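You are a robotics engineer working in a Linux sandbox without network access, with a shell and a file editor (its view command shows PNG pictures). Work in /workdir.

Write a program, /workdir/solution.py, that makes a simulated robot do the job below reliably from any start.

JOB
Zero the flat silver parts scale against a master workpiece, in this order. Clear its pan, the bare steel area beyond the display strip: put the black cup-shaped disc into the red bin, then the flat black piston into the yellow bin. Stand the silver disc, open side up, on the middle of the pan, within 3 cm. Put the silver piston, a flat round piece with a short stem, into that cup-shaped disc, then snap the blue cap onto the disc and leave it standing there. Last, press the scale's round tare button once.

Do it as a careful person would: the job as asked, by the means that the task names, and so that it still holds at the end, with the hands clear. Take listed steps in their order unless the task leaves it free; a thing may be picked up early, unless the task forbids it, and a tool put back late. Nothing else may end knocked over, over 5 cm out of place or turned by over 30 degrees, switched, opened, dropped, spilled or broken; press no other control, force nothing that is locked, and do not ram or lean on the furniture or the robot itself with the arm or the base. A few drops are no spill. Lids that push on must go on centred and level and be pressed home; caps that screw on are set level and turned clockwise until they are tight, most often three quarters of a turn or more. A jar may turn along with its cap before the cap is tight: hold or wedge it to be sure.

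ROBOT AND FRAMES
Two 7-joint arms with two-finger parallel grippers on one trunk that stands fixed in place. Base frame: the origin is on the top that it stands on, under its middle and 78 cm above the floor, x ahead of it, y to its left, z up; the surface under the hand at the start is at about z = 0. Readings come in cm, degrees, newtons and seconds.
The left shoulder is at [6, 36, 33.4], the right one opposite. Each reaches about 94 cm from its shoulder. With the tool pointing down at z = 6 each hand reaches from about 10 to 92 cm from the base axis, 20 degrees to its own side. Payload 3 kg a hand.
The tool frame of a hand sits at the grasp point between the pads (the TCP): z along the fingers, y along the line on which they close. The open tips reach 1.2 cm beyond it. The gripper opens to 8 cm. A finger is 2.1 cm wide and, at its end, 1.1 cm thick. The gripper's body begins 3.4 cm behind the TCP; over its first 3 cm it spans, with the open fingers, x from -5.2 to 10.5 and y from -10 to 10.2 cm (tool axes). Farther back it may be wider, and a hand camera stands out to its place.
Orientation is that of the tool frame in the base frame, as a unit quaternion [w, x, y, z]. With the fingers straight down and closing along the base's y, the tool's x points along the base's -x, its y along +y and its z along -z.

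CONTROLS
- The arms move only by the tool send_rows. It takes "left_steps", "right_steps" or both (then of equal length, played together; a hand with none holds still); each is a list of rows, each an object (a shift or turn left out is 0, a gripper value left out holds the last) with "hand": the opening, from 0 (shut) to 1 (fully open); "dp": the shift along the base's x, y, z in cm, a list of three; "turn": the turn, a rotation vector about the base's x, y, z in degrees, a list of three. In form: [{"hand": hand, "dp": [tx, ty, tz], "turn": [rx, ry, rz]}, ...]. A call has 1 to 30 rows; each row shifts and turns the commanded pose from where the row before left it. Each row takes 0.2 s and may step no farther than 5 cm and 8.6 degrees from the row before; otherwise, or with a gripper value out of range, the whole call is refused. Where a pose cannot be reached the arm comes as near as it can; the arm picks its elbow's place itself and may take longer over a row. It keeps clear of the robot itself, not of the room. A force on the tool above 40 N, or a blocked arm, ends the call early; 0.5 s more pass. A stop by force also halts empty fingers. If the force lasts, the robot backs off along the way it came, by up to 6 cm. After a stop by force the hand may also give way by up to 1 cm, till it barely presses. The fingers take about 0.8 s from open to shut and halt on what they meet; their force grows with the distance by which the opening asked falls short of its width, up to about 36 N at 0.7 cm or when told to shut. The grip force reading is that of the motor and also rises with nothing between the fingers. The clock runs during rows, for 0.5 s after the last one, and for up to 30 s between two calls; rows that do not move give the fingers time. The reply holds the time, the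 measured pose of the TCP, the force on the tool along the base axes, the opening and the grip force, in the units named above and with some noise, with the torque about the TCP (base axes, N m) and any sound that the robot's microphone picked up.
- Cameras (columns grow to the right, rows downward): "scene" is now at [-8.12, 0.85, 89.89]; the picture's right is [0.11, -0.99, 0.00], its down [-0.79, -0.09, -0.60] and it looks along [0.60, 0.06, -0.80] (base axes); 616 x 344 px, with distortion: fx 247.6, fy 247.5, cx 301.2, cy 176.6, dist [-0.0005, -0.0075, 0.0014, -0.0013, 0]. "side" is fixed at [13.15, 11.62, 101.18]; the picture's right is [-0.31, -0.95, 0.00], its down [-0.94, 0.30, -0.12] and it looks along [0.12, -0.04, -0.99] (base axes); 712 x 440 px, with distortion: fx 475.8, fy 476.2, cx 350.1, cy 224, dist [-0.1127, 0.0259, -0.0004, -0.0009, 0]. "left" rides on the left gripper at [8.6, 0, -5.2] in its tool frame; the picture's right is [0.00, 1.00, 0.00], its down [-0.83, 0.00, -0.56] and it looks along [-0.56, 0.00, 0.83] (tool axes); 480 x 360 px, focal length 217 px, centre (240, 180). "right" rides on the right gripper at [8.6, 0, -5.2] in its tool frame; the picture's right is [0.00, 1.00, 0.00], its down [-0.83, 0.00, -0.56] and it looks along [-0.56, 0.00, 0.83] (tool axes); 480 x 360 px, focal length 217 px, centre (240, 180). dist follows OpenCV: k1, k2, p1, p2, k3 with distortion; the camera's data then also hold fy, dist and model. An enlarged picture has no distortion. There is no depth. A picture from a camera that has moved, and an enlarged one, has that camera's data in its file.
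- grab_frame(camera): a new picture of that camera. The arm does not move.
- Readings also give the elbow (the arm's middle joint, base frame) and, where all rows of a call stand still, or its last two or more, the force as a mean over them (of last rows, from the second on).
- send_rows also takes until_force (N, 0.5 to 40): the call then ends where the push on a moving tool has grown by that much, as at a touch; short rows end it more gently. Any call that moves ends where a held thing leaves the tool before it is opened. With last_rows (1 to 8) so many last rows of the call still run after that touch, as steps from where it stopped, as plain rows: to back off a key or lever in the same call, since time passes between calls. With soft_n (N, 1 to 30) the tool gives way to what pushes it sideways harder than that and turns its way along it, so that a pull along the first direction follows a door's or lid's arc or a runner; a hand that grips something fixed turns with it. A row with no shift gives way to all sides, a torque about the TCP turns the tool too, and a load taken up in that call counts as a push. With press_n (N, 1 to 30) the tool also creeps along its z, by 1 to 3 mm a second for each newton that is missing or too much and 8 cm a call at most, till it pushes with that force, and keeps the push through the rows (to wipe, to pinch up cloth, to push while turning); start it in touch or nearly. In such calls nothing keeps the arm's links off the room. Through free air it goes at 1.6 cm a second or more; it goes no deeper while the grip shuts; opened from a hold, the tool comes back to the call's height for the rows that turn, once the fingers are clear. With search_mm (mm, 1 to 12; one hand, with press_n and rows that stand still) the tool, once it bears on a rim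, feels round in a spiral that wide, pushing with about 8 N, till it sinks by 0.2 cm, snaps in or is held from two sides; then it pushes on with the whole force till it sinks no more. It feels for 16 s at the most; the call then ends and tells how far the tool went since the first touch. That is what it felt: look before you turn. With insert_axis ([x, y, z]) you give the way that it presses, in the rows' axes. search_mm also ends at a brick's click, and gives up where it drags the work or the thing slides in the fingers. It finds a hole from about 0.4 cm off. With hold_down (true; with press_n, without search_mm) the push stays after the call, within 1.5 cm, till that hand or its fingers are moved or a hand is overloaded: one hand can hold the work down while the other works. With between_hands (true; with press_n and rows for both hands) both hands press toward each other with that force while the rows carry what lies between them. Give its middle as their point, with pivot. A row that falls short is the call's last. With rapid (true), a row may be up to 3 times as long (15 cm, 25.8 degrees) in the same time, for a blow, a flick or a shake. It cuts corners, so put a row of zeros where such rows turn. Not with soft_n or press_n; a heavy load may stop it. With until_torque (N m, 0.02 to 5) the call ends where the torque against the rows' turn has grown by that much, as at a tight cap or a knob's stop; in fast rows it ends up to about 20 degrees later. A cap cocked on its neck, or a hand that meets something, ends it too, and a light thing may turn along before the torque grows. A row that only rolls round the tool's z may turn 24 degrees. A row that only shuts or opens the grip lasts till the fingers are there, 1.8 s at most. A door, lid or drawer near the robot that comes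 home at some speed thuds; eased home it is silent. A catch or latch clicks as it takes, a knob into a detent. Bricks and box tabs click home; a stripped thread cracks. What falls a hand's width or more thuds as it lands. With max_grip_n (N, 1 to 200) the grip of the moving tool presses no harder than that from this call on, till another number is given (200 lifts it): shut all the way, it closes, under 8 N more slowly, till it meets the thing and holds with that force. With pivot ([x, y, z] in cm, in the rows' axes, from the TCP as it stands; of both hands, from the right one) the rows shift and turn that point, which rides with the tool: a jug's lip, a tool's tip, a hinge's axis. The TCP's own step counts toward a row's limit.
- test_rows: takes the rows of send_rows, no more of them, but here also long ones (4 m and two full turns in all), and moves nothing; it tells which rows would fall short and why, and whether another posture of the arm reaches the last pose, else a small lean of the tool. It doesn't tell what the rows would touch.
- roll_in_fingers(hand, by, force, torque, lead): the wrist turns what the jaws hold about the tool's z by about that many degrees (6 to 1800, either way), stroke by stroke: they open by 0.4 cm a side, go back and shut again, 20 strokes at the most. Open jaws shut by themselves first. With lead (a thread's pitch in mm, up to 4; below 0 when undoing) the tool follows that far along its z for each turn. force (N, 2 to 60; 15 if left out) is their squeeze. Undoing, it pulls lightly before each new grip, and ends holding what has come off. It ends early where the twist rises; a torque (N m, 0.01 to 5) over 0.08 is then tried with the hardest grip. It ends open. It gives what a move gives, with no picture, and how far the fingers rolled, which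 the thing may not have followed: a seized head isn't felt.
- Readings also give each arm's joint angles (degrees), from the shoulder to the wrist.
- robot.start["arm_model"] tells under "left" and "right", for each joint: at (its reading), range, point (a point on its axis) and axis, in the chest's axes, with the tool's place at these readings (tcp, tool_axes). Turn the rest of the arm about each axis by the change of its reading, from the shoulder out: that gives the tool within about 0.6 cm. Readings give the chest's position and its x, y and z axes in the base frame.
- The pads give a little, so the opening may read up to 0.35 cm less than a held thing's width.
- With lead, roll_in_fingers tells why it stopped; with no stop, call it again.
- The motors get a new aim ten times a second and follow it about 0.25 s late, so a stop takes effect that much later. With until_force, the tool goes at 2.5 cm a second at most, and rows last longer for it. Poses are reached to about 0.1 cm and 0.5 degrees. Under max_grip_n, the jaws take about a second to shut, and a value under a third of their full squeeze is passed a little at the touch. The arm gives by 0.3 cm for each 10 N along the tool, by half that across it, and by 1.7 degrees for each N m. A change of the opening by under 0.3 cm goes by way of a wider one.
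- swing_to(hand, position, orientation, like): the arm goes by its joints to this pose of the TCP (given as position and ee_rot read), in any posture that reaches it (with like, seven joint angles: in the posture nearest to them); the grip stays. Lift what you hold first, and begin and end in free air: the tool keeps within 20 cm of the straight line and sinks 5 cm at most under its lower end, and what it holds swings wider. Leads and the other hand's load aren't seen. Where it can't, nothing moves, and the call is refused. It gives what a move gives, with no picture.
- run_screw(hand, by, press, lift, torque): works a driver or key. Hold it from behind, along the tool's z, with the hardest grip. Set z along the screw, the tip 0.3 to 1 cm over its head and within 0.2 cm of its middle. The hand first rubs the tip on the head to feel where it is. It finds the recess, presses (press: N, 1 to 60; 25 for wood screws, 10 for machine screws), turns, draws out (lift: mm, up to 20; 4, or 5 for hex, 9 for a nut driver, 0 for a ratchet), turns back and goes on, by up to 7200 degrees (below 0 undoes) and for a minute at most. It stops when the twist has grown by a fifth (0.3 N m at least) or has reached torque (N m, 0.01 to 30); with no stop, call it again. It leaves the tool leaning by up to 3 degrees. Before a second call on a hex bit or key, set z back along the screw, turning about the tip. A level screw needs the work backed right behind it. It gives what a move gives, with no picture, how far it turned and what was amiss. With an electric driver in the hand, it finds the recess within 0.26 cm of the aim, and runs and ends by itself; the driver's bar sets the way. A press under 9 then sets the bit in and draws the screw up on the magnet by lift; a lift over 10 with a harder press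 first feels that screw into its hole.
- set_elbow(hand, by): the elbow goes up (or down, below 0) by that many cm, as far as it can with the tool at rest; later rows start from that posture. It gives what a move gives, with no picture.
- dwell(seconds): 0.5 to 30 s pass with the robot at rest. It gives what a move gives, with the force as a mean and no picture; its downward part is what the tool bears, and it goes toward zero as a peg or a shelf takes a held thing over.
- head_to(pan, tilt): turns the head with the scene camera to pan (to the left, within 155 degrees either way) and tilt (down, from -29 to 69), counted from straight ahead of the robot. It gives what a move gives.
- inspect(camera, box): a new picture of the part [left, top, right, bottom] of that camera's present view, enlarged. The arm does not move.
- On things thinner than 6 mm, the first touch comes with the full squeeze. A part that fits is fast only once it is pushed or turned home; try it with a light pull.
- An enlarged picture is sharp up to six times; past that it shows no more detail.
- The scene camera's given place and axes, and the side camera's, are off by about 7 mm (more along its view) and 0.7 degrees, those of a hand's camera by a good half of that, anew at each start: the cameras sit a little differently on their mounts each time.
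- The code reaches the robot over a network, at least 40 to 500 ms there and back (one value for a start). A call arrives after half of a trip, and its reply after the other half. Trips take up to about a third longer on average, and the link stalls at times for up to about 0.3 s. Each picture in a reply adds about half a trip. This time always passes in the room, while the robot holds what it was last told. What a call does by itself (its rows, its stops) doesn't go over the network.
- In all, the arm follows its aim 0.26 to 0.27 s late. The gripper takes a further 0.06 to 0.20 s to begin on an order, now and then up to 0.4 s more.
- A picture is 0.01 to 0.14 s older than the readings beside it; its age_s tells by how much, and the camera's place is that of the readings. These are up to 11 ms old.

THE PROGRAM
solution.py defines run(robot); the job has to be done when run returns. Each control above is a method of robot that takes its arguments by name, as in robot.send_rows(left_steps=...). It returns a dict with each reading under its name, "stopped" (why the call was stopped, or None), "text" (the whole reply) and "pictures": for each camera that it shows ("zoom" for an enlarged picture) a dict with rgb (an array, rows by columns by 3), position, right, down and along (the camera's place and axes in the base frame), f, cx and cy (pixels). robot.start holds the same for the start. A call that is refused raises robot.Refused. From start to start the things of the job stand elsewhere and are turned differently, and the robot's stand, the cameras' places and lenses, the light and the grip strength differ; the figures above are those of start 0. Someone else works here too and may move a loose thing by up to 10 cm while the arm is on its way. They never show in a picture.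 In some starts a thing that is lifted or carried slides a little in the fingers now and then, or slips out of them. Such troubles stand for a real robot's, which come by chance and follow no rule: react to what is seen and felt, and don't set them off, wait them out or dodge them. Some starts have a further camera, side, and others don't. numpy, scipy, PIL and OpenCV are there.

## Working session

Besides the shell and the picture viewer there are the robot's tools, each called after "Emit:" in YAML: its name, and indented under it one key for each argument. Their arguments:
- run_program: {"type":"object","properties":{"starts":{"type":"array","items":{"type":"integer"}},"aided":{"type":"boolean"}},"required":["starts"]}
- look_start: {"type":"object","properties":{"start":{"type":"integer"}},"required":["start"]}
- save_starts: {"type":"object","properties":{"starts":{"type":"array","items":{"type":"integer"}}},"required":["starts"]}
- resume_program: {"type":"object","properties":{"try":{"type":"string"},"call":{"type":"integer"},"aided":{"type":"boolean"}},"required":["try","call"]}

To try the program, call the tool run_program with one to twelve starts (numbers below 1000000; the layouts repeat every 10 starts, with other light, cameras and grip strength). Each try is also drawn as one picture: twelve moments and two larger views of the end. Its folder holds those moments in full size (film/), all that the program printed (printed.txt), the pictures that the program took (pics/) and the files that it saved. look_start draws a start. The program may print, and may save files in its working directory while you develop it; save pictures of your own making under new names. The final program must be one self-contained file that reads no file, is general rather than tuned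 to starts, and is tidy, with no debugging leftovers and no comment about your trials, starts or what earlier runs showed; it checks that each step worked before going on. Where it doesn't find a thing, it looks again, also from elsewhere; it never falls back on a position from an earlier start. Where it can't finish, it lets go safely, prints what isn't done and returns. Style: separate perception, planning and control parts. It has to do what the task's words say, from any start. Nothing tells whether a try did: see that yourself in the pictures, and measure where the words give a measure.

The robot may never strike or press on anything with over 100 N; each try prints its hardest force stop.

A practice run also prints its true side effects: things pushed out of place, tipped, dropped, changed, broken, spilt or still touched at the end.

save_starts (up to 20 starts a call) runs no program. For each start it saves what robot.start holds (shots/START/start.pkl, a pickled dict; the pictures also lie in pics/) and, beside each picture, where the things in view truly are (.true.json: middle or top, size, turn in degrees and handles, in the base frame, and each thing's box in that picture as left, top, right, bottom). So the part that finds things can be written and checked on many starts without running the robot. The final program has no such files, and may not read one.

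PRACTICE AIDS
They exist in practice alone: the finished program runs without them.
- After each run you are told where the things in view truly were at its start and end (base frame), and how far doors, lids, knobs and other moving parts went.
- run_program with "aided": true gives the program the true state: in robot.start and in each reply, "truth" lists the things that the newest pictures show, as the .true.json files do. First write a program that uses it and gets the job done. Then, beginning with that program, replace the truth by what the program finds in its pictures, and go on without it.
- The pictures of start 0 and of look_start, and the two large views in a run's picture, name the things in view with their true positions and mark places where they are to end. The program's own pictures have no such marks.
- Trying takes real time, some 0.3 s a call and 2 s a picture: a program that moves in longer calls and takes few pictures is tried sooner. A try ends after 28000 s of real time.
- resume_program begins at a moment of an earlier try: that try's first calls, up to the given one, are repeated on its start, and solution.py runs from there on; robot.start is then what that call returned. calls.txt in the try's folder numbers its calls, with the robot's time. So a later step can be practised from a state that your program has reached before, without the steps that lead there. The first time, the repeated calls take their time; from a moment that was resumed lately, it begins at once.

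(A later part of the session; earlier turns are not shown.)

```bash
cd /workdir; sed -n 281,540p src/b_see.py
```

```text
def rough_places(view, shape, foot, frame, slack, depth):
    """The best few places within `slack` across the line of sight and `depth` along it, each with its support."""
    ray = foot + shape.face[1] * frame[:, 2] - view.origin
    scale, distance = view.focal / (ray @ view.axes[:, 2]), np.linalg.norm(ray)
    field = edge_field(view.rgb, max(0.025 * scale, 0.8)) @ np.array([1, 1j], np.complex64)
    points, tangents = visible_edges(view, shape, foot, frame)
    rows, columns = (np.arange(n) - n // 2 for n in field.shape)
    within = np.hypot(rows[:, None], columns) < slack * scale
    found, count = [], int(np.ceil(depth / distance / 0.015))
    for stretch in 0.015 * np.arange(-count, count + 1):
        pixels, normals = edge_pixels(view, points, tangents, foot + stretch * ray, frame)
        kernel = np.zeros_like(field)
        np.add.at(kernel, tuple(np.clip(pixels[:, ::-1].round(), 0, np.array(field.shape) - 1).astype(int).T), normals)
        scores = np.where(within, correlate(field, kernel, "same", "fft").real, -np.inf)
        i, j = np.unravel_index(np.argmax(scores), scores.shape)
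        across = view.axes[:, :2] @ [columns[j], rows[i]] / scale
        seen = (ray + across) * ray[2] / (ray + across)[2] if depth == 0 else (ray + across) * (1 + stretch)
        found.append((scores[i, j] - 0.1 * len(points), foot + seen - ray))
    return sorted(found, key=lambda item: -item[0])[:3]


def fit_round(view, shape, foot, axis=UP, slack=1.0, depth=0.0, tilts=()):
    """Fit the shape's edges to a close picture, starting within `slack` of `foot`. Without `depth`
    it keeps its height. It may turn about the axes in `tilts`."""
    foot, frame = np.asarray(foot, float), frame_about(axis)
    ray = foot + shape.face[1] * frame[:, 2] - view.origin
    shifts = frame_about(ray).T * [[1], [1], [0.5 * np.linalg.norm(ray) / shape.radius]] if depth else np.eye(3)[:2]
    tilts = np.array(tilts, float).reshape(-1, 3) / shape.radius
    blurs = (0.024, 0.013)
    fields = [edge_field(view.rgb, max(blur * view.pixels_per_cm(foot), 0.8)) for blur in blurs]

    def refine(start):
        def posed(values):
            axes = Rotation.from_rotvec(values[len(shifts):] @ tilts).as_matrix() @ frame
            return start + values[:len(shifts)] @ shifts + shape.face[1] * (frame - axes)[:, 2], axes

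        def misfit(values):
            pixels, normals = edge_pixels(view, points, tangents, *posed(values))
            edges = cv2.remap(field, pixels[None].astype(np.float32), None, cv2.INTER_LINEAR)[0]
            return -np.mean(edges[:, 0] * normals.real + edges[:, 1] * normals.imag)

        best = np.zeros(len(shifts) + len(tilts))
        for blur, field in zip(blurs, fields):
            points, tangents = visible_edges(view, shape, *posed(best))
            if len(points) < 40:
                return Sighting(foot, axis, 0.0)
            best = descend(misfit, best, np.full(len(best), blur), 0.002).x
        place, axes = posed(best)
        return Sighting(place, axes[:, 2], -misfit(best))

    if len(visible_edges(view, shape, foot, frame)[0]) < 40:
        return Sighting(foot, axis, 0.0)
    starts = rough_places(view, shape, foot, frame, slack, depth)
    return max((refine(start) for _, start in starts), key=lambda seen: seen.score)


def rough_poses(view, shape, place, slack):
    """The best few unlike guesses, as (foot, axis), at how a shape lies within `slack` of a place."""
    coarse, guesses, unlike = view.coarsened(place, 12), [], []
    for tilt in np.radians(np.arange(0, 181, 12)):
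        for heading in np.linspace(0, 2 * np.pi, int(30 * np.sin(tilt)) + 1, endpoint=False):
            axis = np.array([np.sin(tilt) * np.cos(heading), np.sin(tilt) * np.sin(heading), np.cos(tilt)])
            support, foot = rough_places(coarse, shape, shape.lying_foot(place, axis), frame_about(axis), slack, 0)[0]
            guesses.append((support, foot, axis))
    for _, foot, axis in sorted(guesses, key=lambda guess: -guess[0]):
        if len(unlike) < 6 and all(axis @ other < 0.95 for _, other in unlike):
            unlike.append((foot, axis))
    return unlike


def fit_any_way(views, shape, place, slack):
    """Fit a shape that lies near a place, whichever way up, so that it explains most edges in all the views.
    The sighting's foot is the place under its waist, and its score that of the view that shows it least."""
    def fit(view, pixels_per_cm, place, axis):
        foot, tilts = shape.lying_foot(place, axis), frame_about(axis).T[:2]
        seen = fit_round(view.coarsened(foot, pixels_per_cm), shape, foot, axis, slack=0.3, tilts=tilts)
        return replace(seen, foot=np.r_[(seen.foot + shape.waist * seen.axis)[:2], place[2]])

    def edges(view, seen):
        return len(visible_edges(view, shape, shape.lying_foot(seen.foot, seen.axis), frame_about(seen.axis))[0])

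    results = []
    for first in views:
        for foot, axis in rough_poses(first, shape, place, slack):
            seen = Sighting(np.r_[(foot + shape.waist * axis)[:2], place[2]], axis, 0.0)
            for pixels_per_cm in (12, 20, 30):
                seen = fit(first, pixels_per_cm, seen.foot, seen.axis)
            fits = [fit(view, 30, seen.foot, seen.axis) for view in views]
            support = sum((each.score - 0.2) * edges(view, each) for view, each in zip(views, fits))
            results.append((support, replace(seen, score=min(each.score for each in fits))))
    return max(results, key=lambda result: result[0])[1]


def settled(view, shape, sighting, floor):
    """The sighting's foot, slid along the line of sight until it stands on the level `floor`."""
    ray = sighting.foot + shape.face[1] * UP - view.origin
    return sighting.foot + ray * (floor - sighting.foot[2]) / ray[2]


def has_its_colour(view, shape, foot):
    """Whether the upper face of the thing there has the shape's colour. Against the shiny pan,
    black and silver cannot be told apart."""
    def ring(radius, z):
        return foot + np.column_stack([circle(radius), np.full(120, z)])

    face, around, brightness = ring(*shape.face), ring(shape.radius + 0.9, 0), view.rgb.max(-1)
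    if np.median(view.sample(brightness, face)) < 0.68 * np.median(view.sample(brightness, around)):
        colour = "black"
    else:
        colour = "blue" if view.sample(colour_mask(view.rgb, "blue"), face).mean() > 0.7 else "silver"
    return colour == shape.colour or (foot[2] > 0 and shape.colour != "blue")


def fit_mount(looks, height):
    """A hand camera's mount error from looks at one still point of known height.
    Each look is the picture and the point in the camera's axes. Also gives each look's misfit."""
    def misfits(values):
        errors = []
        for picture, seen in looks:
            view = View(picture, values[:6])
            error = (np.r_[values[6:], height] - view.origin) @ view.axes - seen
            errors.append(error @ frame_about(seen) * [1, 1, 0.1])
        return np.array(errors)

    first = View(looks[0][0])
    prior = 0.01 / np.array([0.5, 0.5, 0.5, 0.008, 0.008, 0.008])
    fit = least_squares(lambda values: np.r_[misfits(values).ravel(), values[:6] * prior],
                        np.r_[np.zeros(6), (first.origin + first.axes @ looks[0][1])[:2]],
                        loss="soft_l1", f_scale=0.015, x_scale=[1, 1, 1, 0.05, 0.05, 0.05, 1, 1])
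    return fit.x[:6], np.linalg.norm(misfits(fit.x), axis=1)


def display_reads_zero(view, scale):
    """Whether the display shows two signs of which the first is a ring: '0 g'."""
    grid = Grid(DISPLAY, np.subtract(DISPLAY_HALF, 0.2), 0.025)
    points = grid.points(SCALE_TOP)[::-1, ::-1] @ turned(scale.yaw).T + scale.middle
    grey = view.sample(cv2.cvtColor(view.rgb, cv2.COLOR_RGB2GRAY), points)
    shade = cv2.morphologyEx(cv2.GaussianBlur(grey, (0, 0), 1), cv2.MORPH_BLACKHAT, np.ones((21, 21)))
    _, ink = cv2.threshold(shade, 0, 255, cv2.THRESH_OTSU)
    contours, links = cv2.findContours(ink, cv2.RETR_CCOMP, cv2.CHAIN_APPROX_SIMPLE)
    boxes = [cv2.boundingRect(contour) for contour in contours]
    signs = sorted((box[0], k) for k, box in enumerate(boxes) if links[0, k, 3] < 0 and box[3] * grid.step > 0.8)
    if len(signs) != 2:
        return False
    first = signs[0][1]
    return any(links[0, k, 3] == first and box[3] > 0.55 * boxes[first][3] for k, box in enumerate(boxes))


class World:
    """What has been seen so far."""

    def __init__(self):
        self.scale = None
        self.pallet = None
        self.bins = {}          # colour: Place
        self.parts = {}         # name: its foot or, if it has tipped, the place under its waist
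        self.tipped = {}        # name: axis
        self.unreached = []     # (side, pose) where an arm has fallen short
        self.taken = []         # places where something unseen stands
        self.misleading = []    # camera places from which a fixture wrongly seemed to have moved

    def floor(self, points):
        """The height of what a thing would stand on there."""
        return SCALE_TOP * self.scale.covers(points, SCALE_HALF) + BIN_FLOOR * self.in_bins(points)

    def in_bins(self, points):
        return np.any([place.covers(points, BIN_HALF) for place in self.bins.values()], axis=0)

    def pan_middle(self):
        return self.scale.point(PAN_MIDDLE, SCALE_TOP)

    def parts_at(self, point):
        """The parts that stand on, under or over a point."""
        return [name for name, foot in self.parts.items() if flat_distance(foot, point) < SHAPES[name].radius]

    def screens(self, foot, eye):
        """Point sets round what stands between an eye and the part at this place."""
        things = [SHAPES[name].hull(other) for name, other in self.parts.items() if name not in self.parts_at(foot)]
        if foot[2] < SCALE_TOP / 2:
            things.append(np.array([self.scale.point(p, SCALE_TOP) for p in oblong(SCALE_HALF, SCALE_CORNER)[::10]]))
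        toward = (eye - foot) * [1, 1, 0] / flat_distance(eye, foot) ** 2
        things = [points[np.abs((points - foot) @ toward - 0.45) < 0.45] for points in things]
        return [points for points in things if len(points) > 2]

    def fixtures(self):
        return {"scale": self.scale, "conveyor": self.pallet,
                "red bin": self.bins.get("red"), "yellow bin": self.bins.get("yellow")}

    def missing(self):
        return [name for name, place in self.fixtures().items() if place is None]

    def note_fixtures(self, views, centre):
        """Take the scale, the pallet and the bins from a survey, as far as it shows them well."""
        scale, score = find_scale(views, centre, 26)
        if score > (0.55 if self.scale else 0.45):
            self.scale = scale
        if not self.pallet:
            pallet, score = find_pallet(views, (centre[0] + 10, centre[1]), (26, 34))
            LOG("pallet", pallet, round(score, 2))
            self.pallet = pallet if score > 0.36 else None
        for colour in ("red", "yellow"):
            place, share = find_bin(views[0], colour, centre, (30, 50))
            if share > (0.95 if colour in self.bins else 0.8):
                self.bins[colour] = place

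    def follow_bins(self, view):
        """Keep up with the bins in a passing view. Gives the colours of those that have left their place."""
        gone = []
        for colour, old in self.bins.items():
            grid = Grid(old.middle, 9, 0.4)
            there = level_colour(view, grid, colour, (0.0, BIN_LOW_END))[old.covers(grid.points(), BIN_HALF, -1.2)]
            if np.mean(there != 0) > 0.15:
                place, share = find_bin(view, colour, old.middle, 21)
                LOG("follow", colour, place, round(share, 2), np.mean(there < 0).round(2))
                if share > 0.9 and flat_distance(view.origin, place.middle) < view.origin[2]:
                    self.bins[colour] = place
                elif np.mean(there < 0) > 0.2:
                    gone.append(colour)
        return gone

    def follow_scale(self, view):
        """Keep up with the scale in a passing view; tells whether it seems to have left its place."""
        old = self.scale
        there, score_there = find_scale([view], old.middle, 0.6, [old.yaw])
        _, score = find_scale([view], old.middle, 12, old.yaw + np.arange(-24, 25, 4))
        LOG("scale", there, round(score_there, 2), _, round(score, 2))
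        if score_there > 0.5:
            self.scale = there
        return score > max(score_there + 0.06, 0.3)

    def forget(self, name):
        self.tipped.pop(name, None)
        return self.parts.pop(name, None)

    def candidates(self, views, name, shape, centre):
        """Places where a survey seems to show the part in this shape, the likeliest first."""
        grid, pan, found = Grid(centre, (25, 33), 0.1), Grid(self.scale.middle, 12, 0.1), []
        for area, floor in ((grid, 0.0), (pan, SCALE_TOP)):
            if floor and shape.colour != "black" and not {"black disc", "black piston"} <= set(self.parts):
                continue
            points = area.points()
            scores = round_scores(views, shape, area, floor) - 0.2 * self.in_bins(points)
            scores[self.scale.covers(points, SCALE_HALF) != bool(floor)] = -1
            others = {**self.parts, "tare button": self.scale.point(TARE_BUTTON)}
            for other, foot in others.items():
                if other != name:
                    scores[np.linalg.norm((points - foot)[..., :2], axis=-1) < SHAPES[other].radius + 0.6] = -1
            bonus = 0.15 * (shape.colour == "black" and floor > 0)
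            found += [(score + bonus, np.array([x, y, floor])) for score, x, y in peaks(area, scores, 0.36)]
        return [foot for _, foot in sorted(found, key=lambda item: -item[0])]
```

```bash
cd /workdir; cat src/c_plan.py
```

```text
# ======================================================================================
# Planning
# ======================================================================================

SHOULDERS = {"left": np.array([6.0, 36.0, 33.4]), "right": np.array([6.0, -36.0, 33.4])}
OUTWARD = {"left": 1, "right": -1}
HOVER = 7.0         # from this far back along the tool, the hand looks at its work
MOST_SLIDE = 1.6    # a part that slides farther down in the fingers falls out
MARGIN = 0.5        # kept round what has been seen, where there is room for it
TIGHT_MARGIN = 0.15
LOW_PITCHES = (-30, 50)     # how far the hand can lean with its fingertips near the table

# The conveyor and what stands by it, as boxes in the pallet's frame.
STATION = (((-5.75, -9.25, 14.5), (5.75, 9.25, 15.2)),      # pallet
           ((-4.8, -8, 10.8), (4.8, 8, 14.5)),              # its carrier
           ((-5.2, -8.4, 15.2), (5.2, 8.4, 17.4)),          # workpieces on it
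           ((-4.5, -9, 0), (3, -2.5, 10.8)),                # leg
           ((-2.5, -9, 6), (60, 80, 11)),                   # beams
           ((-9.5, 22, 0), (-2, 30, 13.5)),                 # sensor bracket
           ((-21, 31, 0), (-8, 56, 7)),                     # control panel
           ((-12.7, 33, 0), (-8.3, 37.3, 8.7)))             # emergency stop
CAMERA_POLE = ((-12, -2.5, 0), (6.5, 2.5, 100))
ARM_BASE_RADIUS, ARM_BASE_TOP = 10.3, 42.0      # with the room that the robot keeps round itself

# The left hand and wrist without the fingers, as boxes in the tool frame; the right ones mirror them.
HAND = (((-3.2, -10.2, -9.5), (3.2, 10.2, -3.4)),
        ((-5.2, -3.2, -8.0), (-3.2, 3.2, -3.8)),
        ((7.2, -1.3, -7.8), (10.5, 1.3, -4.2)),
        ((3.2, -1.3, -9.5), (9.0, 1.3, -6.0)),
        ((-5.0, 3.0, -15.0), (5.0, 9.5, -10.3)),
        ((-0.8, -10.8, -12.8), (0.8, -4.0, -7.0)))
WRIST = ((4.5, -15.5, -9.5), (5.6, -20.0, -15.5))           # radius, back, front


@dataclass(frozen=True)
class Pose:
    """A pose of the tool: pointing down, leant toward its heading by `pitch`, turned by `yaw`."""
    point: np.ndarray
    yaw: float = 0.0
    pitch: float = 0.0

    @property
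    def axes(self):
        (c, d), (s, t) = np.cos(np.radians([self.yaw, self.pitch])), np.sin(np.radians([self.yaw, self.pitch]))
        return np.array([[-c * d, -s, c * t], [-s * d, c, s * t], [-t, 0, -d]])

    def shifted(self, shift):
        return replace(self, point=self.point + shift)

    def backed(self, distance):
        return self.shifted(-distance * self.axes[:, 2])

    def backed_to(self, z):
        return self.backed(max(z - self.point[2], 0) / -self.axes[2, 2])

    def raised_to(self, z):
        return self.shifted(max(z - self.point[2], 0) * UP)


HAND_POINTS = np.vstack([box_points(*box) for box in HAND] + [tube_points(*tube) for tube in WRIST])


@dataclass(frozen=True)
class Load:
    """A part in the fingers: its foot and its axis in the tool frame, and its width between the pads."""
    name: str
    foot: np.ndarray
    axis: np.ndarray
    width: float

    def points(self):
        points = np.vstack([tube_points(*solid[1:]) for solid in SHAPES[self.name].solids])
        return self.foot + points @ frame_about(self.axis).T

    @property
    def upright_pitch(self):
        """The lean of the tool at which the part stands upright."""
        return float(np.degrees(np.arctan2(-self.axis[0], -self.axis[2])))

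    def pose_for(self, foot, yaw, pitch):
        """The pose that brings the part's foot to this place."""
        return Pose(foot - Pose(foot, yaw, pitch).axes @ self.foot, yaw, pitch)


def planned_load(name, pitch):
    """How a standing part sits in fingers that take it with this lean."""
    shape, lean = SHAPES[name], np.radians(abs(pitch))
    height = max(shape.grip_height, shape.tip_height + FINGER_TIP * np.cos(lean) + 1.05 * np.sin(lean))
    axis = UP @ Pose(UP, 0, pitch).axes
    return Load(name, -height * axis, axis, shape.grip_width)


def tipped_load(name, axis, pose, waist):
    """A tipped part in the fingers, taken to stand the way it will be let go of: a black one as it lies,
    any other turned back as far as the hand can."""
    shape = SHAPES[name]
    load = Load(name, (waist - pose.point) @ pose.axes, axis @ pose.axes, 2 * shape.radius)
    pitch = pose.pitch if shape.colour == "black" else np.clip(load.upright_pitch, *LOW_PITCHES)
    axes = replace(pose, pitch=pitch).axes
    x, y, z = axes @ load.foot
    lowest = min(z - shape.waist_height(axes @ load.axis), -FINGER_TIP - 0.7)
    return replace(load, foot=[x, y, lowest] @ axes, axis=UP @ axes)


def tool_points(side, opening, load=None):
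    parts = [HAND_POINTS * [1, OUTWARD[side], 1]] + [box_points(*box) for box in finger_boxes(opening)]
    return np.vstack(parts + ([load.points()] if load else []))


class Obstacles:
    """Everything known but the named parts, as upright boxes and cylinders, widened for safety."""

    def __init__(self, world, without=(), margin=MARGIN):
        origin = Place(0, 0, 0)
        solids = [(origin, (-200, -200, -10), (200, 200, 0), 0), (origin, *CAMERA_POLE, 0)]
        solids += [(Place(x, y, 0), (0, 0, 0), (0, 0, ARM_BASE_TOP), ARM_BASE_RADIUS) for x, y, _ in SHOULDERS.values()]
        if world.pallet:
            solids += [(world.pallet, lower - 0.8 * margin * UP, upper + 0.8 * margin * UP, margin)
                       for lower, upper in STATION]
        if world.scale:
            solids.append((world.scale, (*np.negative(SCALE_HALF), 0), (*SCALE_HALF, SCALE_TOP), 0.6 * margin))
        x, y = BIN_HALF
        for place in world.bins.values():
            solids += [(place, (*lower, 0), (*upper, BIN_TOP), margin) for lower, upper in (
                ((-x, -y), (x, 0.3 - y)), ((-x, y - 0.3), (x, y)), ((-x, -y), (0.3 - x, y)), ((x - 0.3, -y), (x, y)))]
        solids += [(Place(foot[0], foot[1], 0), (0, 0, 0), (0, 0, foot[2] + SHAPES[name].height), SHAPES[name].radius + 0.2)
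                   for name, foot in world.parts.items() if name not in without]
        middles = [np.add(lower, upper) / 2 for _, lower, upper, _ in solids]
        self.middle = np.array([solid[0].point(middle, middle[2]) for solid, middle in zip(solids, middles)])
        self.axes = np.array([turned(solid[0].yaw) for solid in solids])
        self.half = np.array([np.subtract(upper, lower) / 2 for _, lower, upper, _ in solids])
        self.margin = np.array([solid[3] for solid in solids])
        self.unreached = world.unreached

    def bar(self, side, pose):
        """Whether the arm has already failed to reach much the same pose."""
        return any(side == arm and flat_distance(pose.point, other.point) < 4
                   and abs(pose.yaw - other.yaw) < 15 and abs(pose.pitch - other.pitch) < 8
                   for arm, other in self.unreached)

    def distances(self, points, which=slice(None), height_weight=1.0):
        out = np.abs((points - self.middle[which, None]) @ self.axes[which]) - self.half[which, None]
        beside = (np.hypot(np.maximum(out[..., 0], 0), np.maximum(out[..., 1], 0))
                  + np.minimum(np.maximum(out[..., 0], out[..., 1]), 0) - self.margin[which, None])
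        above = height_weight * out[..., 2]
        return np.hypot(np.maximum(beside, 0), np.maximum(above, 0)) + np.minimum(np.maximum(beside, above), 0)

    def gaps(self, pose, points, height_weight=1.0):
        """How far the tool's points stay from each obstacle. Heights are known best and may count for more."""
        gaps = self.distances(pose.backed(8).point[None])[:, 0] - 14
        near = gaps < 2
        gaps[near] = self.distances(pose.point + points @ pose.axes.T, near, height_weight).min(1)
        return gaps


def bearing(side, point):
    return float(np.degrees(np.arctan2(*(point - SHOULDERS[side])[1::-1])))


def strain(side, pose):
    """What a pose costs the arm; infinite where it is beyond its reach or its wrist's travel."""
    along = pose.axes[:, 2]
    flange = pose.point - 20.7 * along - SHOULDERS[side]
    inward = along * (flange @ along) - flange
    span = np.linalg.norm(flange + 8.8 * inward / np.linalg.norm(inward))
    twist = OUTWARD[side] * (bearing(side, pose.point) - pose.yaw)
    if not (23 < span < 70.5 and -105 < twist < 170):
        return np.inf
    return max(30 - span, 0) + 0.5 * max(span - 65, 0) + (twist / 110) ** 2


def headings(side, point):
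    return 10.0 * np.round(bearing(side, point) / 10) + np.arange(-170, 171, 10)


def best_stance(side, obstacles, points, options, approach=(0, 1.5, 3, 5, HOVER, 10, 13)):
    """Of the (cost, pose) options, the cheapest once reach and room along its approach are counted."""
    ranked = [(cost + max(strain(side, pose), strain(side, pose.backed(min(approach[-1], HOVER + 2)))), pose)
              for cost, pose in options if not obstacles.bar(side, pose)]
    best = (np.inf, None)
    for cost, pose in sorted(ranked, key=lambda option: option[0]):
        if cost >= best[0]:
            break
        gaps = np.inf
        for some, distance in itertools.product((points[::13], points), approach):
            gaps = np.minimum(gaps, obstacles.gaps(pose.backed(distance), some, 2.0))
            if gaps.min() < -0.02:
                break
        else:
            cost += 1.5 * np.sum(np.maximum(1.5 - gaps, 0) ** 2)
            best = min(best, (cost, pose), key=lambda option: option[0])
    return best


def bin_spots(place):
    """Places for a part's foot in a bin, each with its cost: off the middle or above the floor is worse."""
    return [(0.3 * abs(along) + 1.2 * drop, place.point((along, 0), BIN_FLOOR + drop))
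            for along in (0, -2, 2, -3.5, 3.5) for drop in (0, 1, 2)]


def free_spots(world, near):
    """Level places on the table or the pan with nothing else near by, each with its cost."""
    points = Grid(near, 14, 2.0).points().reshape(-1, 3)
    points[:, 2] = world.floor(points)
    room = Obstacles(world).distances(points + 0.05 * UP, height_weight=100).min(0)
    level = world.scale.covers(points, SCALE_HALF, -2.5) & (world.scale.local(points)[:, 0] > -2) | (points[:, 2] == 0)
    return [(0.3 * flat_distance(point, near), point) for point in points[(room > 2.6) & level]
            if all(flat_distance(point, other) > 5 for other in world.taken)]


def is_open_ground(world, place):
    """Whether nothing known stands on or over a place, nor is it on the scale's display strip."""
    on_strip = world.scale.covers(place, SCALE_HALF) and world.scale.local(place)[0] < DISPLAY[0] + 2
    crowded = any(flat_distance(place, foot) < SHAPES[name].radius + 0.9 for name, foot in world.parts.items())
    return not on_strip and not crowded and Obstacles(world).distances(place + np.outer([5.6, 9, 13], UP)).min() > 0


def plan_release(side, world, load, spots, yaw, tilt):
    """The pose in which the hand lets go of its load on one of the (cost, foot) spots,
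    with about this yaw, and with the load tilted by no more than `tilt`."""
    options = [(cost + 0.01 * abs(heading - yaw) + 0.15 * abs(lean), load.pose_for(foot, heading, load.upright_pitch + lean))
               for cost, foot in spots for heading in headings(side, foot) for lean in np.arange(-tilt, tilt + 1, 10)]
    obstacles = Obstacles(world, [load.name, *world.parts_at(spots[0][1])])
    return best_stance(side, obstacles, tool_points(side, load.width + 1.0), options)


@dataclass(frozen=True)
class Grasp:
    """Which hand takes a part, in which pose, how far opened, with what margin round obstacles, and how it will hold it."""
    side: str
    pose: Pose
    opening: float
    margin: float
    load: Load

    def shifted(self, shift):
        return replace(self, pose=self.pose.shifted(shift))

    def is_free(self, world, foot):
        obstacles = Obstacles(world, world.parts_at(foot), self.margin)
        return obstacles.gaps(self.pose, tool_points(self.side, self.opening)).min() > -0.3 * self.margin - 0.02


def plan_grasp(world, name, spots, tilt, side_costs):
    """The grasp with which a part is best taken to one of the spots, or None. Where it is cramped,
    the fingers open less, the hand leans more and the margins shrink."""
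    shape, foot = SHAPES[name], world.parts[name]
    for spare, more_lean, margin in ((1.8, 0, MARGIN), (0.9, 10, MARGIN), (0.8, 10, TIGHT_MARGIN)):
        obstacles, opening = Obstacles(world, world.parts_at(foot), margin), shape.grip_width + spare
        pitches = sorted(np.arange(-shape.usual_lean - more_lean, shape.usual_lean + more_lean + 1, 5), key=abs)
        least, best = np.inf, None
        for side, pitch in itertools.product(sorted(side_costs, key=side_costs.get), pitches):
            cost, load = side_costs[side] + 0.12 * abs(pitch), planned_load(name, pitch)
            if cost < least:
                options = [(cost, load.pose_for(foot, yaw, pitch)) for yaw in headings(side, foot)]
                cost, pose = best_stance(side, obstacles, tool_points(side, opening), options)
            if cost < least:
                cost += plan_release(side, world, load, spots, pose.yaw, tilt)[0]
            if cost < least:
                least, best = cost, Grasp(side, pose, opening, margin, load)
        if best:
            return best
    return None


def plan_pickup(world, name, side_costs):
    """The grasp across the waist of a tipped part, or None. The hand leans so that it can turn the part well back."""
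    shape, place, axis = SHAPES[name], world.parts[name], world.tipped[name]
    waist, opening = place + shape.waist_height(axis) * UP, 2 * shape.radius + 1.0
    obstacles, plans = Obstacles(world, [name], TIGHT_MARGIN), []
    for side, side_cost in side_costs.items():
        along = np.degrees(np.arctan2(axis[1], axis[0])) + np.arange(-360, 361, 180)
        options = []
        for yaw, pitch in itertools.product(along if abs(axis[2]) < 0.99 else headings(side, place), range(*LOW_PITCHES, 5)):
            pose = Pose(waist, yaw, pitch)
            turn = tipped_load(name, axis, pose, waist).upright_pitch - pitch
            options += [(side_cost + 0.1 * abs(pitch) - 0.3 * abs(turn) + 2 * abs(aside) + 2 * back,
                         pose.shifted(pose.axes @ [aside, 0, -back]))
                        for aside in (0, -0.5, 0.5) for back in (0, 0.4, 0.8)]
        plans.append((*best_stance(side, obstacles, tool_points(side, opening), options), side))
    _, pose, side = min(plans, key=lambda plan: plan[0])
    return pose and Grasp(side, pose, opening, TIGHT_MARGIN, tipped_load(name, axis, pose, waist))


def entry_way(load, mouth, yaw, depth, lean):
    """Poses that lead a load into the bore of a loose cup. A close fit is entered at a lean: its low
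    edge dips in and draws the cup along, which centres it, and only then is it set upright and sunk."""
    toward = -np.sign(lean) * turned(yaw)[:, 0]

    def pose(ahead, below, angle):
        """With the low edge so far ahead of the mouth's middle, and so far below it."""
        cos, sin = np.cos(np.radians(angle)), abs(np.sin(np.radians(angle)))
        foot = mouth + (ahead - BORE_RADIUS * cos) * toward + (BORE_RADIUS * sin - below) * UP
        return load.pose_for(foot, yaw, load.upright_pitch + angle)

    dip = 0.08 + 0.008 * abs(lean)
    inward = [pose(0.9, dip, lean), pose(1.75, dip, lean), pose(2.0, dip, 0)] if lean else []
    return [pose(0.9, -0.6, lean), *inward, pose(2.0, depth, 0)]


def plan_entry(side, world, load, mouth, yaw, depth, leans):
    """The way into the bore at the first of the leans for which there is room, or else straight down."""
    def cost(lean):
        """A large lean is best, and one that draws the cup toward the pan's middle."""
        outward = np.sign(lean) * turned(yaw)[:, 0] @ (world.pan_middle() - mouth)
        return -abs(lean) + 0.05 * abs(load.upright_pitch + lean) + 0.5 * outward

    obstacles, points = Obstacles(world, world.parts_at(mouth)), tool_points(side, load.width)
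    for lean in sorted(leans, key=cost):
        way = entry_way(load, mouth, yaw, depth, lean)
        if all(strain(side, pose) < 2 + strain(side, way[-1]) and obstacles.gaps(pose, points).min() > 0.2 for pose in way):
            return way
    return entry_way(load, mouth, yaw, depth, 0)


def plan_press(world, point, opening, side_costs):
    """The arm and the pose with which the shut fingertips, or one of the open ones, best rest on a point."""
    def resting(yaw, pitch):
        tip = (0, -opening / 2 - 0.55, FINGER_TIP) if opening else (0.9 * np.clip(pitch / 10, -1, 1), 0, FINGER_TIP)
        return Pose(point - Pose(point, yaw, pitch).axes @ tip, yaw, pitch)

    obstacles, most_lean = Obstacles(world, world.parts_at(point)), 5 if opening else 15
    plans = [(*best_stance(side, obstacles, tool_points(side, opening),
                           [(cost + 0.3 * abs(pitch), resting(yaw, pitch))
                            for yaw in headings(side, point) for pitch in range(-most_lean, most_lean + 1, 5)]), side)
             for side, cost in side_costs.items()]
    _, pose, side = min(plans, key=lambda plan: plan[0])
    return side, pose


def plan_look(side, world, point, yaw, opening, distance=HOVER + 2):
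    """A free pose from which the hand's camera sees a point from near by, with about this yaw."""
    options = [(0.03 * abs(heading - yaw) + 0.1 * abs(pitch) + 0.3 * more, Pose(point, heading, pitch).backed(distance + more))
               for heading in headings(side, point) for pitch in (0, -15, 15) for more in (0, 4, 8, 14)]
    return best_stance(side, Obstacles(world), tool_points(side, opening), options, approach=(0, 3, 6))[1]


def plan_camera_check(side, world, opening, tried):
    """The part that stands most freely within the arm's reach, best one not yet tried,
    and poses that see it from several sides."""
    obstacles = Obstacles(world)

    def merit(name):
        foot = world.parts[name]
        covered = any(world.parts[other][2] > foot[2] for other in world.parts_at(foot))
        room = min(obstacles.distances(foot[None] + 14 * UP).min(), foot[0] - 3, 11)
        effort = strain(side, Pose(foot + 9 * UP, bearing(side, foot))) + 3 * tried.count(name)
        return room + 3 * SHAPES[name].radius - 2 * effort - 100 * (covered or name in world.tipped or world.in_bins(foot))

    name = max(world.parts, key=merit)
    top = world.parts[name] + SHAPES[name].height * UP
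    middle = bearing(side, top) - 20 * OUTWARD[side]
    poses = [plan_look(side, world, top + turned(middle + turn) @ [abs(aside), aside, 0], middle + turn, opening, distance)
             for turn, distance, aside in ((0, 17, 0), (-85, 10, 2), (-85, 5, 0), (0, 9, -3), (85, 10, -2), (85, 5, 0), (0, 5, 0))]
    return name, [pose for pose in poses if pose is not None]


def sweep(start, goal, pivot=None):
    """Poses from one to another, on a straight line or on an arc round a shoulder."""
    count = int(max(np.linalg.norm(goal.point - start.point) / 1.2, abs(goal.yaw - start.yaw) / 5,
                    abs(goal.pitch - start.pitch) / 4)) + 1
    ends = np.array([[*pose.point, pose.yaw, pose.pitch] for pose in (start, goal)])
    if pivot is not None:
        spokes = (ends[:, :2] - pivot[:2]) @ [1, 1j]
        ends[:, 0], ends[:, 1] = np.abs(spokes), np.angle(spokes)
    values = np.linspace(ends[0], ends[1], count + 1)[1:]
    if pivot is not None:
        values[:, :2] = pivot[:2] + values[:, :1] * np.column_stack([np.cos(values[:, 1]), np.sin(values[:, 1])])
    return [Pose(value[:3], value[3], value[4]) for value in values]


def crossings(side, start, goal):
    """Ways from one pose to another: straight, round the shoulder, round either corner, and off to a side."""
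    yield sweep(start, goal)
    yield sweep(start, goal, SHOULDERS[side])
    for first, second in ((start, goal), (goal, start)):
        corner = Pose(np.array([first.point[0], second.point[1], max(start.point[2], goal.point[2])]),
                      (start.yaw + goal.yaw) / 2, (start.pitch + goal.pitch) / 2)
        yield sweep(start, corner) + sweep(corner, goal)
    for aside in ((6, 0, 0), (-6, 0, 0), (0, 8, 0), (0, -8, 0), (14, 0, 0)):
        first, second = start.shifted(aside), goal.shifted(aside)
        yield sweep(start, first) + sweep(first, second) + sweep(second, goal)


def plan_routes(side, world, opening, load, start, goal, lowest):
    """Free ways, the lowest first and none lower than `lowest`: up or back along the tool, across, and in again.
    On the way across, there is room for a load to slide down in the fingers."""
    def free(poses, points, room):
        return all(obstacles.gaps(pose, points).min() > room for pose in poses)

    obstacles, tool = Obstacles(world), tool_points(side, opening, load)
    sagging = np.vstack([tool, load.points() - MOST_SLIDE * load.axis]) if load else tool
    tightest = min(obstacles.gaps(pose, tool).min() for pose in (start, goal))
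    for height in lowest + np.array([0, 0.7, 1.5, 2.5, 3.5, 5, 7, 10, 13, 16, 20, 25]):
        for lift in (Pose.backed_to, Pose.raised_to) if max(abs(start.pitch), abs(goal.pitch)) > 2 else (Pose.raised_to,):
            leave, arrive = lift(start, height), lift(goal, height)
            out, into = sweep(start, leave), sweep(arrive, goal)
            if free((leave, arrive), sagging, 0.3) and free(out + into, tool, min(tightest - 0.1, 0.2)):
                for across in crossings(side, leave, arrive):
                    if all(strain(side, pose) < np.inf for pose in across[2:]) and free(across, sagging, 0.3):
                        yield out + across + into
```

```bash
cd /workdir; sed -n 1,390p src/d_ctrl.py
```

```text
# ======================================================================================
# Control
# ======================================================================================

GRIP_FORCE = 25
ATTEMPTS = 6
TRAVEL_HEIGHT = 8.0     # an empty hand keeps its fingertips above the bins
PARKED = {side: Pose(np.array([34.0, 57.0 * sign, 42.0]), 20.0 * sign) for side, sign in OUTWARD.items()}
PARKED_JOINTS = [-37, -40, 0, 141, 0, 78, -17]
VANTAGES = ((31, 0, 28), (53, 4, 36), (38, 20, 30), (38, -18, 30), (24, 0, 26), (40, 4, 38), (60, -6, 38))


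class Setback(Exception):
    """A step did not go as planned; it may be tried again."""


class Arm:
    """One arm with its fingers and its camera."""

    def __init__(self, robot, side, readings):
        self.robot, self.side, self.readings = robot, side, readings
        self.mount = None       # the camera's mount error, once it has been measured
        self.targets_tried = []     # the parts on which it was tried to measure it
        self.load = None
        self.sounds = []

    def reading(self, name):
        return self.readings[f"{self.side}_{name}"]

    @property
    def point(self):
        return np.array(self.reading("position"), float)

    @property
    def opening(self):
        return max(self.reading("grip_width"), 0.0)

    @property
    def axes(self):
        """The tool's axes, from the joint angles, which are read more finely than its quaternion."""
        model, turn = self.robot.start["arm_model"][self.side], Rotation.identity()
        for axis, at, now in zip(model["axis"], model["at"], self.reading("joint angles")):
            turn = turn * Rotation.from_rotvec(np.multiply(axis, now - at) / np.linalg.norm(axis), degrees=True)
        return np.transpose(self.readings["chest axes"]) @ turn.as_matrix() @ np.transpose(model["tool_axes"])

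    @property
    def pose(self):
        axes, middle = self.axes, bearing(self.side, self.point) - 45 * OUTWARD[self.side]
        yaw = np.degrees(np.arctan2(-axes[0, 1], axes[1, 1]))
        return Pose(self.point, middle + (yaw - middle + 180) % 360 - 180, np.degrees(np.arctan2(-axes[2, 0], -axes[2, 2])))

    @property
    def contorted(self):
        """Whether the shoulder has wound itself up to near the end of its travel."""
        return np.abs(self.reading("joint angles")[:3]).max() > 135

    def call(self, control, **arguments):
        try:
            reply = control(**arguments)
        except self.robot.Refused as refusal:
            raise Setback(f"a move was refused ({refusal})") from refusal
        self.readings.update(reply)
        self.sounds += [line for line in reply["text"].splitlines() if line.startswith("heard")]
        LOG("J", self.side, np.round(self.reading("joint angles")).astype(int).tolist(), self.point.round(1).tolist())
        return reply

    def send(self, rows, **options):
        """Play rows; gives why they were stopped, or None."""
        for first in range(0, len(rows), 30):
            reply = self.call(self.robot.send_rows, **{f"{self.side}_steps": rows[first:first + 30]}, **options)
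            if reply["stopped"] and "as much as was asked" not in reply["stopped"] or "out of reach" in reply["text"]: LOG("TEXT", reply["stopped"], [l for l in reply["text"].splitlines() if "reach" in l or "heard" in l], self.point, self.opening)  # LOG
            if reply["stopped"] or "out of reach" in reply["text"]:
                return reply["stopped"]
        return None

    def rows_through(self, poses, most_shift=4.5, most_turn=8.0):
        rows, point, axes = [], self.point, self.axes
        for pose in poses:
            shift, turn = pose.point - point, Rotation.from_matrix(pose.axes @ axes.T).as_rotvec(degrees=True)
            count = int(max(np.linalg.norm(shift) / most_shift, np.linalg.norm(turn) / most_turn)) + 1
            rows += [{"dp": (shift / count).tolist(), "turn": (turn / count).tolist()}] * count
            point, axes = pose.point, pose.axes
        return rows

    def can_follow(self, poses):
        samples = [poses[k] for k in np.unique(np.linspace(0, len(poses) - 1, 30).round().astype(int))]
        try:
            verdict = self.robot.test_rows(**{f"{self.side}_steps": self.rows_through(samples, np.inf, np.inf)})["text"]
        except self.robot.Refused:
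            return False
        if "every row is in reach" not in verdict: LOG("TEST", self.side, poses[-1], verdict[:400].replace("\n", " "))  # LOG
        return "every row is in reach" in verdict

    def follow(self, poses):
        """Go through poses; tells whether the last one was reached."""
        stopped = self.send(self.rows_through(poses) + [{}, {}])
        self.check_load()
        if stopped:
            raise Setback(f"the {self.side} arm was stopped ({stopped})")
        return np.linalg.norm(self.point - poses[-1].point) < 0.6

    def move(self, pose):
        if not self.follow(sweep(self.pose, pose)):
            raise Setback(f"the {self.side} arm fell short")

    def ease(self, poses, force, step=0.1):
        """Go slowly through poses until something pushes back; tells whether something did."""
        stopped = self.send(self.rows_through(poses, step, 2.0), until_force=force)
        self.check_load()
        return bool(stopped)

    def feel(self, shift, force, step=0.1):
        count = int(np.linalg.norm(shift) / step) + 1
        stopped = self.send([{"dp": (np.asarray(shift) / count).tolist()}] * count, until_force=force)
        self.check_load()
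        return bool(stopped)

    def unwind(self):
        """Rise, and swing by the joints into the parking pose with the arm untwisted."""
        self.send(self.rows_through([self.pose.raised_to(30)]))
        parked = PARKED[self.side]
        self.call(self.robot.swing_to, hand=self.side, position=parked.point.tolist(), like=PARKED_JOINTS,
                  orientation=np.roll(Rotation.from_matrix(parked.axes).as_quat(), 1).tolist())
        self.check_load()

    def grip(self, width):
        self.send([{"hand": float(np.clip(width / 8, 0, 1))}, {}], max_grip_n=GRIP_FORCE)

    def check_load(self):
        if self.load and (self.opening < 0.5 * self.load.width or "left the" in self.readings["text"]):
            name, self.load = self.load.name, None
            raise Setback(f"the {name} slipped out of the fingers")

    def held(self):
        """The foot and the axis of the load, in the base frame."""
        return self.point + self.axes @ self.load.foot, self.axes @ self.load.axis

    def view(self, picture, with_load=True):
        margin = 0.35 if self.mount is None else 0.05
        hidden = [box_points(np.subtract(lower, margin), np.add(upper, margin), 9)
                  for lower, upper in (PALM, *finger_boxes(self.opening))]
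        if self.load and with_load:
            hidden.append(self.load.foot + 1.08 * (self.load.points() - self.load.foot))
        return View(picture, np.zeros(6) if self.mount is None else self.mount,
                    [self.point + points @ self.axes.T for points in hidden])

    def picture(self):
        return self.view(self.robot.grab_frame(camera=self.side)["pictures"][self.side])

    def enlarged(self, box):
        return self.view(self.robot.inspect(camera=self.side, box=[int(round(v)) for v in box])["pictures"]["zoom"])

    def close_up(self, points):
        """An enlarged picture that holds the points."""
        lens = self.robot.start["pictures"][self.side]
        size = np.array(lens["rgb"].shape[1::-1])
        axes = dict(zip(("right", "down", "along"), np.array(CAMERA_AXES) @ self.axes.T))
        pixels = self.view({**lens, **axes, "position": self.point + self.axes @ CAMERA_PLACE}).project(points)
        half = size / 2 * np.clip((np.ptp(pixels, axis=0) / size).max(), 1 / 6, 1)
        middle = np.clip((pixels.min(0) + pixels.max(0)) / 2, half, size - half)
        return self.enlarged([*(middle - half), *(middle + half)])

    def survey(self, in_detail):
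        """The camera's whole view and, in detail, its four quarters enlarged."""
        whole = self.picture()
        height, width = whole.rgb.shape[:2]
        return [whole] + [self.enlarged([x * width, y * height, (x + 0.55) * width, (y + 0.55) * height])
                          for x in (0, 0.45) for y in (0, 0.35) if in_detail]


class Job:
    def __init__(self, robot):
        readings = dict(robot.start)
        self.arms = {side: Arm(robot, side, readings) for side in SHOULDERS}
        self.arm = self.arms["right"]
        self.world = World()
        self.tare_clicked = False

    def heard(self, sound):
        return any(sound in line for arm in self.arms.values() for line in arm.sounds)

    # ---- moving about ----

    def take_route(self, goal, lowest, onward):
        """Tells whether the hand got there."""
        arm = self.arm
        routes = plan_routes(arm.side, self.world, arm.opening, arm.load, arm.pose, goal, lowest)
        for route in itertools.islice(routes, 20):
            if arm.can_follow(route + sweep(goal, onward or goal)):
                return arm.follow([pose for k, pose in enumerate(route) if pose.point[2] < 24 or k % 2] + [goal])
        LOG("no way", arm.pose, goal)
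        return False

    def reach(self, goal, lowest=TRAVEL_HEIGHT, onward=None):
        """Try for a pose by a free way, such that the arm can go on from there to the pose `onward`."""
        arrived = self.take_route(goal, lowest, onward)
        if not arrived and self.arm.contorted:
            LOG("UNWIND")
            self.arm.unwind()
            arrived = self.take_route(goal, max(lowest, TRAVEL_HEIGHT), onward)
        if not arrived:
            self.world.unreached.append((self.arm.side, goal))
        return arrived

    def travel(self, goal, lowest=TRAVEL_HEIGHT, onward=None):
        if not self.reach(goal, lowest, onward):
            raise Setback(f"the {self.arm.side} hand did not get to its place")

    def park(self):
        self.travel(PARKED[self.arm.side], lowest=14)

    def use(self, side):
        if side != self.arm.side:
            self.park()
            self.arm = self.arms[side]

    def side_costs(self):
        return {side: 3.0 * (side != self.arm.side) for side in SHOULDERS}

    # ---- looking ----

    def survey_from(self, x, y, z, in_detail):
        """Look down from a place above the table; gives the views and the middle of what they show."""
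        options = [(0.1 * abs(pitch + 15) + 0.02 * abs(yaw) + 0.2 * abs(dx) + 0.2 * abs(dy), Pose(np.array([x + dx, y + dy, z]), yaw, pitch))
                   for dx in (0, 6, 12) for dy in (0, -8, 8) for yaw in (0, -30, 30) for pitch in (-15, -25, 0)]
        _, pose = best_stance(self.arm.side, Obstacles(self.world), tool_points(self.arm.side, 8), options, approach=(0,))
        if pose is None or not self.reach(pose, lowest=20):
            return None, None
        return self.arm.survey(in_detail), pose.point[:2]

    def sight(self, name, foot, view=None, slack=1.2):
        """Where the part stands, if a close picture shows it upright near this place."""
        shape = SHAPES[name]
        view = view or self.arm.close_up(shape.hull(foot, slack))
        view = view.behind(self.world.screens(foot, view.origin))
        rough = self.arm.mount is None
        seen = fit_round(view, shape, foot, slack=slack, depth=1.5 if rough else 0.3)
        LOG("sight", name, foot.round(2), "->", seen.foot.round(2), round(seen.score, 2))
        if seen.score < shape.least_score or abs(seen.foot[2] - foot[2]) > (2.5 if rough else 0.8):
            return None
        return settled(view, shape, seen, foot[2])

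    def spot(self, name, views, centre):
        """Pick the part out of a survey and confirm it in a close picture."""
        shape = SHAPES[name]
        for foot in self.world.candidates(views, name, shape, centre)[:3]:
            view = self.arm.close_up(shape.hull(foot, 1.2))
            foot = self.sight(name, foot, view)
            if foot is not None and has_its_colour(view, shape, foot):
                self.world.parts[name] = np.r_[foot[:2], self.world.floor(foot)]
                return

    def examine(self, name, place):
        """Look closely, from two sides, whether the part stands or lies near this place, and note it if so."""
        arm, world, shape, views = self.arm, self.world, SHAPES[name].tipped, []
        world.forget(name)
        for turn in (25, -65):
            yaw = bearing(arm.side, place) + turn * OUTWARD[arm.side]
            pose = plan_look(arm.side, world, place + UP, yaw, arm.opening, HOVER)
            if pose is None or not self.reach(pose):
                return
            views.append(arm.close_up(shape.hull(place, 1.8)))
        feet = [self.sight(name, place, view, slack=1.5) for view in views]
        if all(foot is not None for foot in feet):
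            world.parts[name] = np.mean(feet, axis=0)
            return
        seen = fit_any_way(views, shape, place, slack=1.5)
        LOG("any way", name, place.round(1), seen.foot.round(2), seen.axis.round(2), round(seen.score, 2))
        DUMP("any", name, [(view.picture, view.mount, view.hidden) for view in views], place, seen.foot, seen.axis, seen.score)  # LOG
        if seen.score > 0.37 and is_open_ground(world, seen.foot):
            world.parts[name] = seen.foot
            if seen.tilt > 8:
                world.tipped[name] = seen.axis

    def spot_tipped(self, name, views, centre):
        """Examine whatever in a survey might be the part lying some other way up."""
        lumps = self.world.candidates(views, name, SHAPES[name].tipped, centre)
        for place in [place for place in lumps if is_open_ground(self.world, place)][:3]:
            if name not in self.world.parts:
                self.examine(name, place)

    def search(self, names=(), near=None):
        """Survey from one place after another until the fixtures and the named parts are found.
        A part that was lost `near` a place may have tipped."""
        world = self.world
        for name in names:
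            world.forget(name)
        nearby = () if near is None else ((near[0], near[1], 24), (near[0] + 8, near[1] - 6, 30))
        for vantage in nearby + VANTAGES:
            views, centre = self.survey_from(*vantage, in_detail=not set(names) <= set(world.parts))
            if views is None:
                continue
            world.note_fixtures(views, centre)
            for spot, name in itertools.product((self.spot, self.spot_tipped) if nearby else (self.spot,), names):
                if world.scale and name not in world.parts:
                    spot(name, views, centre)
            LOG("survey", vantage, world.scale, world.pallet, world.bins, {k: v.round(1).tolist() for k, v in world.parts.items()})
            missing = [name for name in names if name not in world.parts] + world.missing()
            if not missing:
                return
        raise Setback(f"cannot find the {', '.join(missing)}")

    def watch_fixtures(self):
        """Check in passing that the bins and the scale stand where they stood; tells whether one had to be sought."""
        world, view = self.world, self.arm.picture()
        if any(np.linalg.norm(view.origin - place) < 3 for place in world.misleading):
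            return False
        before = world.fixtures()
        for colour in world.follow_bins(view):
            del world.bins[colour]
        if world.follow_scale(view):
            world.scale = None
        gone = world.missing()
        if gone:
            LOG("gone", gone)
            self.search(near=before[gone[0]].middle)
            if all(flat_distance(before[name].middle, world.fixtures()[name].middle) < 1.5 for name in gone):
                world.misleading.append(view.origin)
        return bool(gone)

    def look_from_above(self, point, distance=HOVER + 2):
        pose = plan_look(self.arm.side, self.world, point, self.arm.pose.yaw, self.arm.opening, distance)
        if pose is None:
            raise Setback("there is no free place to look from")
        self.travel(pose)

    def locate(self, name, near):
        """Find a part again: first where it should be, then wherever it is."""
        foot = None if name in self.world.tipped else self.world.parts.get(name)
        if foot is not None:
            self.look_from_above(foot + SHAPES[name].height * UP)
            foot = self.sight(name, foot, slack=1.5)
        if foot is None:
            self.search([name], near)
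        else:
            self.world.parts[name] = foot

    def calibrate(self):
        """Measure the mount error of the arm's camera by looking at one part from several sides."""
        arm, world, looks = self.arm, self.world, []
        arm.grip(6)
        name, poses = plan_camera_check(arm.side, world, arm.opening, arm.targets_tried)
        shape, foot, yaws = SHAPES[name], world.parts[name], []
        arm.targets_tried.append(name)
        for pose in filter(self.reach, poses):
            view = arm.close_up(shape.hull(foot, 1.5))
            seen = fit_round(view.behind(world.screens(foot, view.origin)), shape, foot, slack=2.4, depth=1.8)
            if seen.score < shape.least_score:
                self.search([name], near=foot)
                raise Setback(f"the {name} was not where it had been seen")
            looks.append((view.picture, (seen.foot + shape.face[1] * UP - view.origin) @ view.axes))
            yaws.append(pose.yaw)
        if len(looks) < 5 or np.ptp(yaws) < 80:
            raise Setback("there is too little room to check the camera")
        mount, misfits = fit_mount(looks, foot[2] + shape.face[1])
        LOG("calibrated", name, arm.side, mount[:3].round(2), np.degrees(mount[3:]).round(2), (10 * misfits).round(2))
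        if np.sort(misfits)[-2] > 0.07:
            raise Setback("the looks for checking the camera do not agree")
        arm.mount = mount

    # ---- handling ----

    def take(self, name, spots, tilt=0):
        """Grasp a part in a way that suits the spots where it is to go. One that has to stand is first set upright."""
        world = self.world
        for _ in range(ATTEMPTS):
            if name not in world.parts:
                self.search([name], near=self.arm.point)
            if name in world.tipped:
                self.pick_up_tipped(name)
                if SHAPES[name].colour == "black":
                    return
                self.put_aside(tilt=0)
                self.examine(name, world.parts[name])
                continue
            expected, grasp = world.parts[name], plan_grasp(world, name, spots(), tilt, self.side_costs())
            LOG("plan", name, grasp and (grasp.side, grasp.pose, grasp.opening))
            if grasp is None:
                self.locate(name, near=expected)
                raise Setback(f"there is no room to grasp the {name}")
            self.use(grasp.side)
            if self.arm.mount is None:
                self.calibrate()
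            self.arm.grip(grasp.opening)
            if not self.reach(grasp.pose.backed(HOVER), onward=grasp.pose) or self.watch_fixtures():
                continue
            foot = self.sight(name, expected)
            if foot is None:
                self.search([name], near=expected)
                if flat_distance(world.parts[name], expected) < 1 and name not in world.tipped:
```

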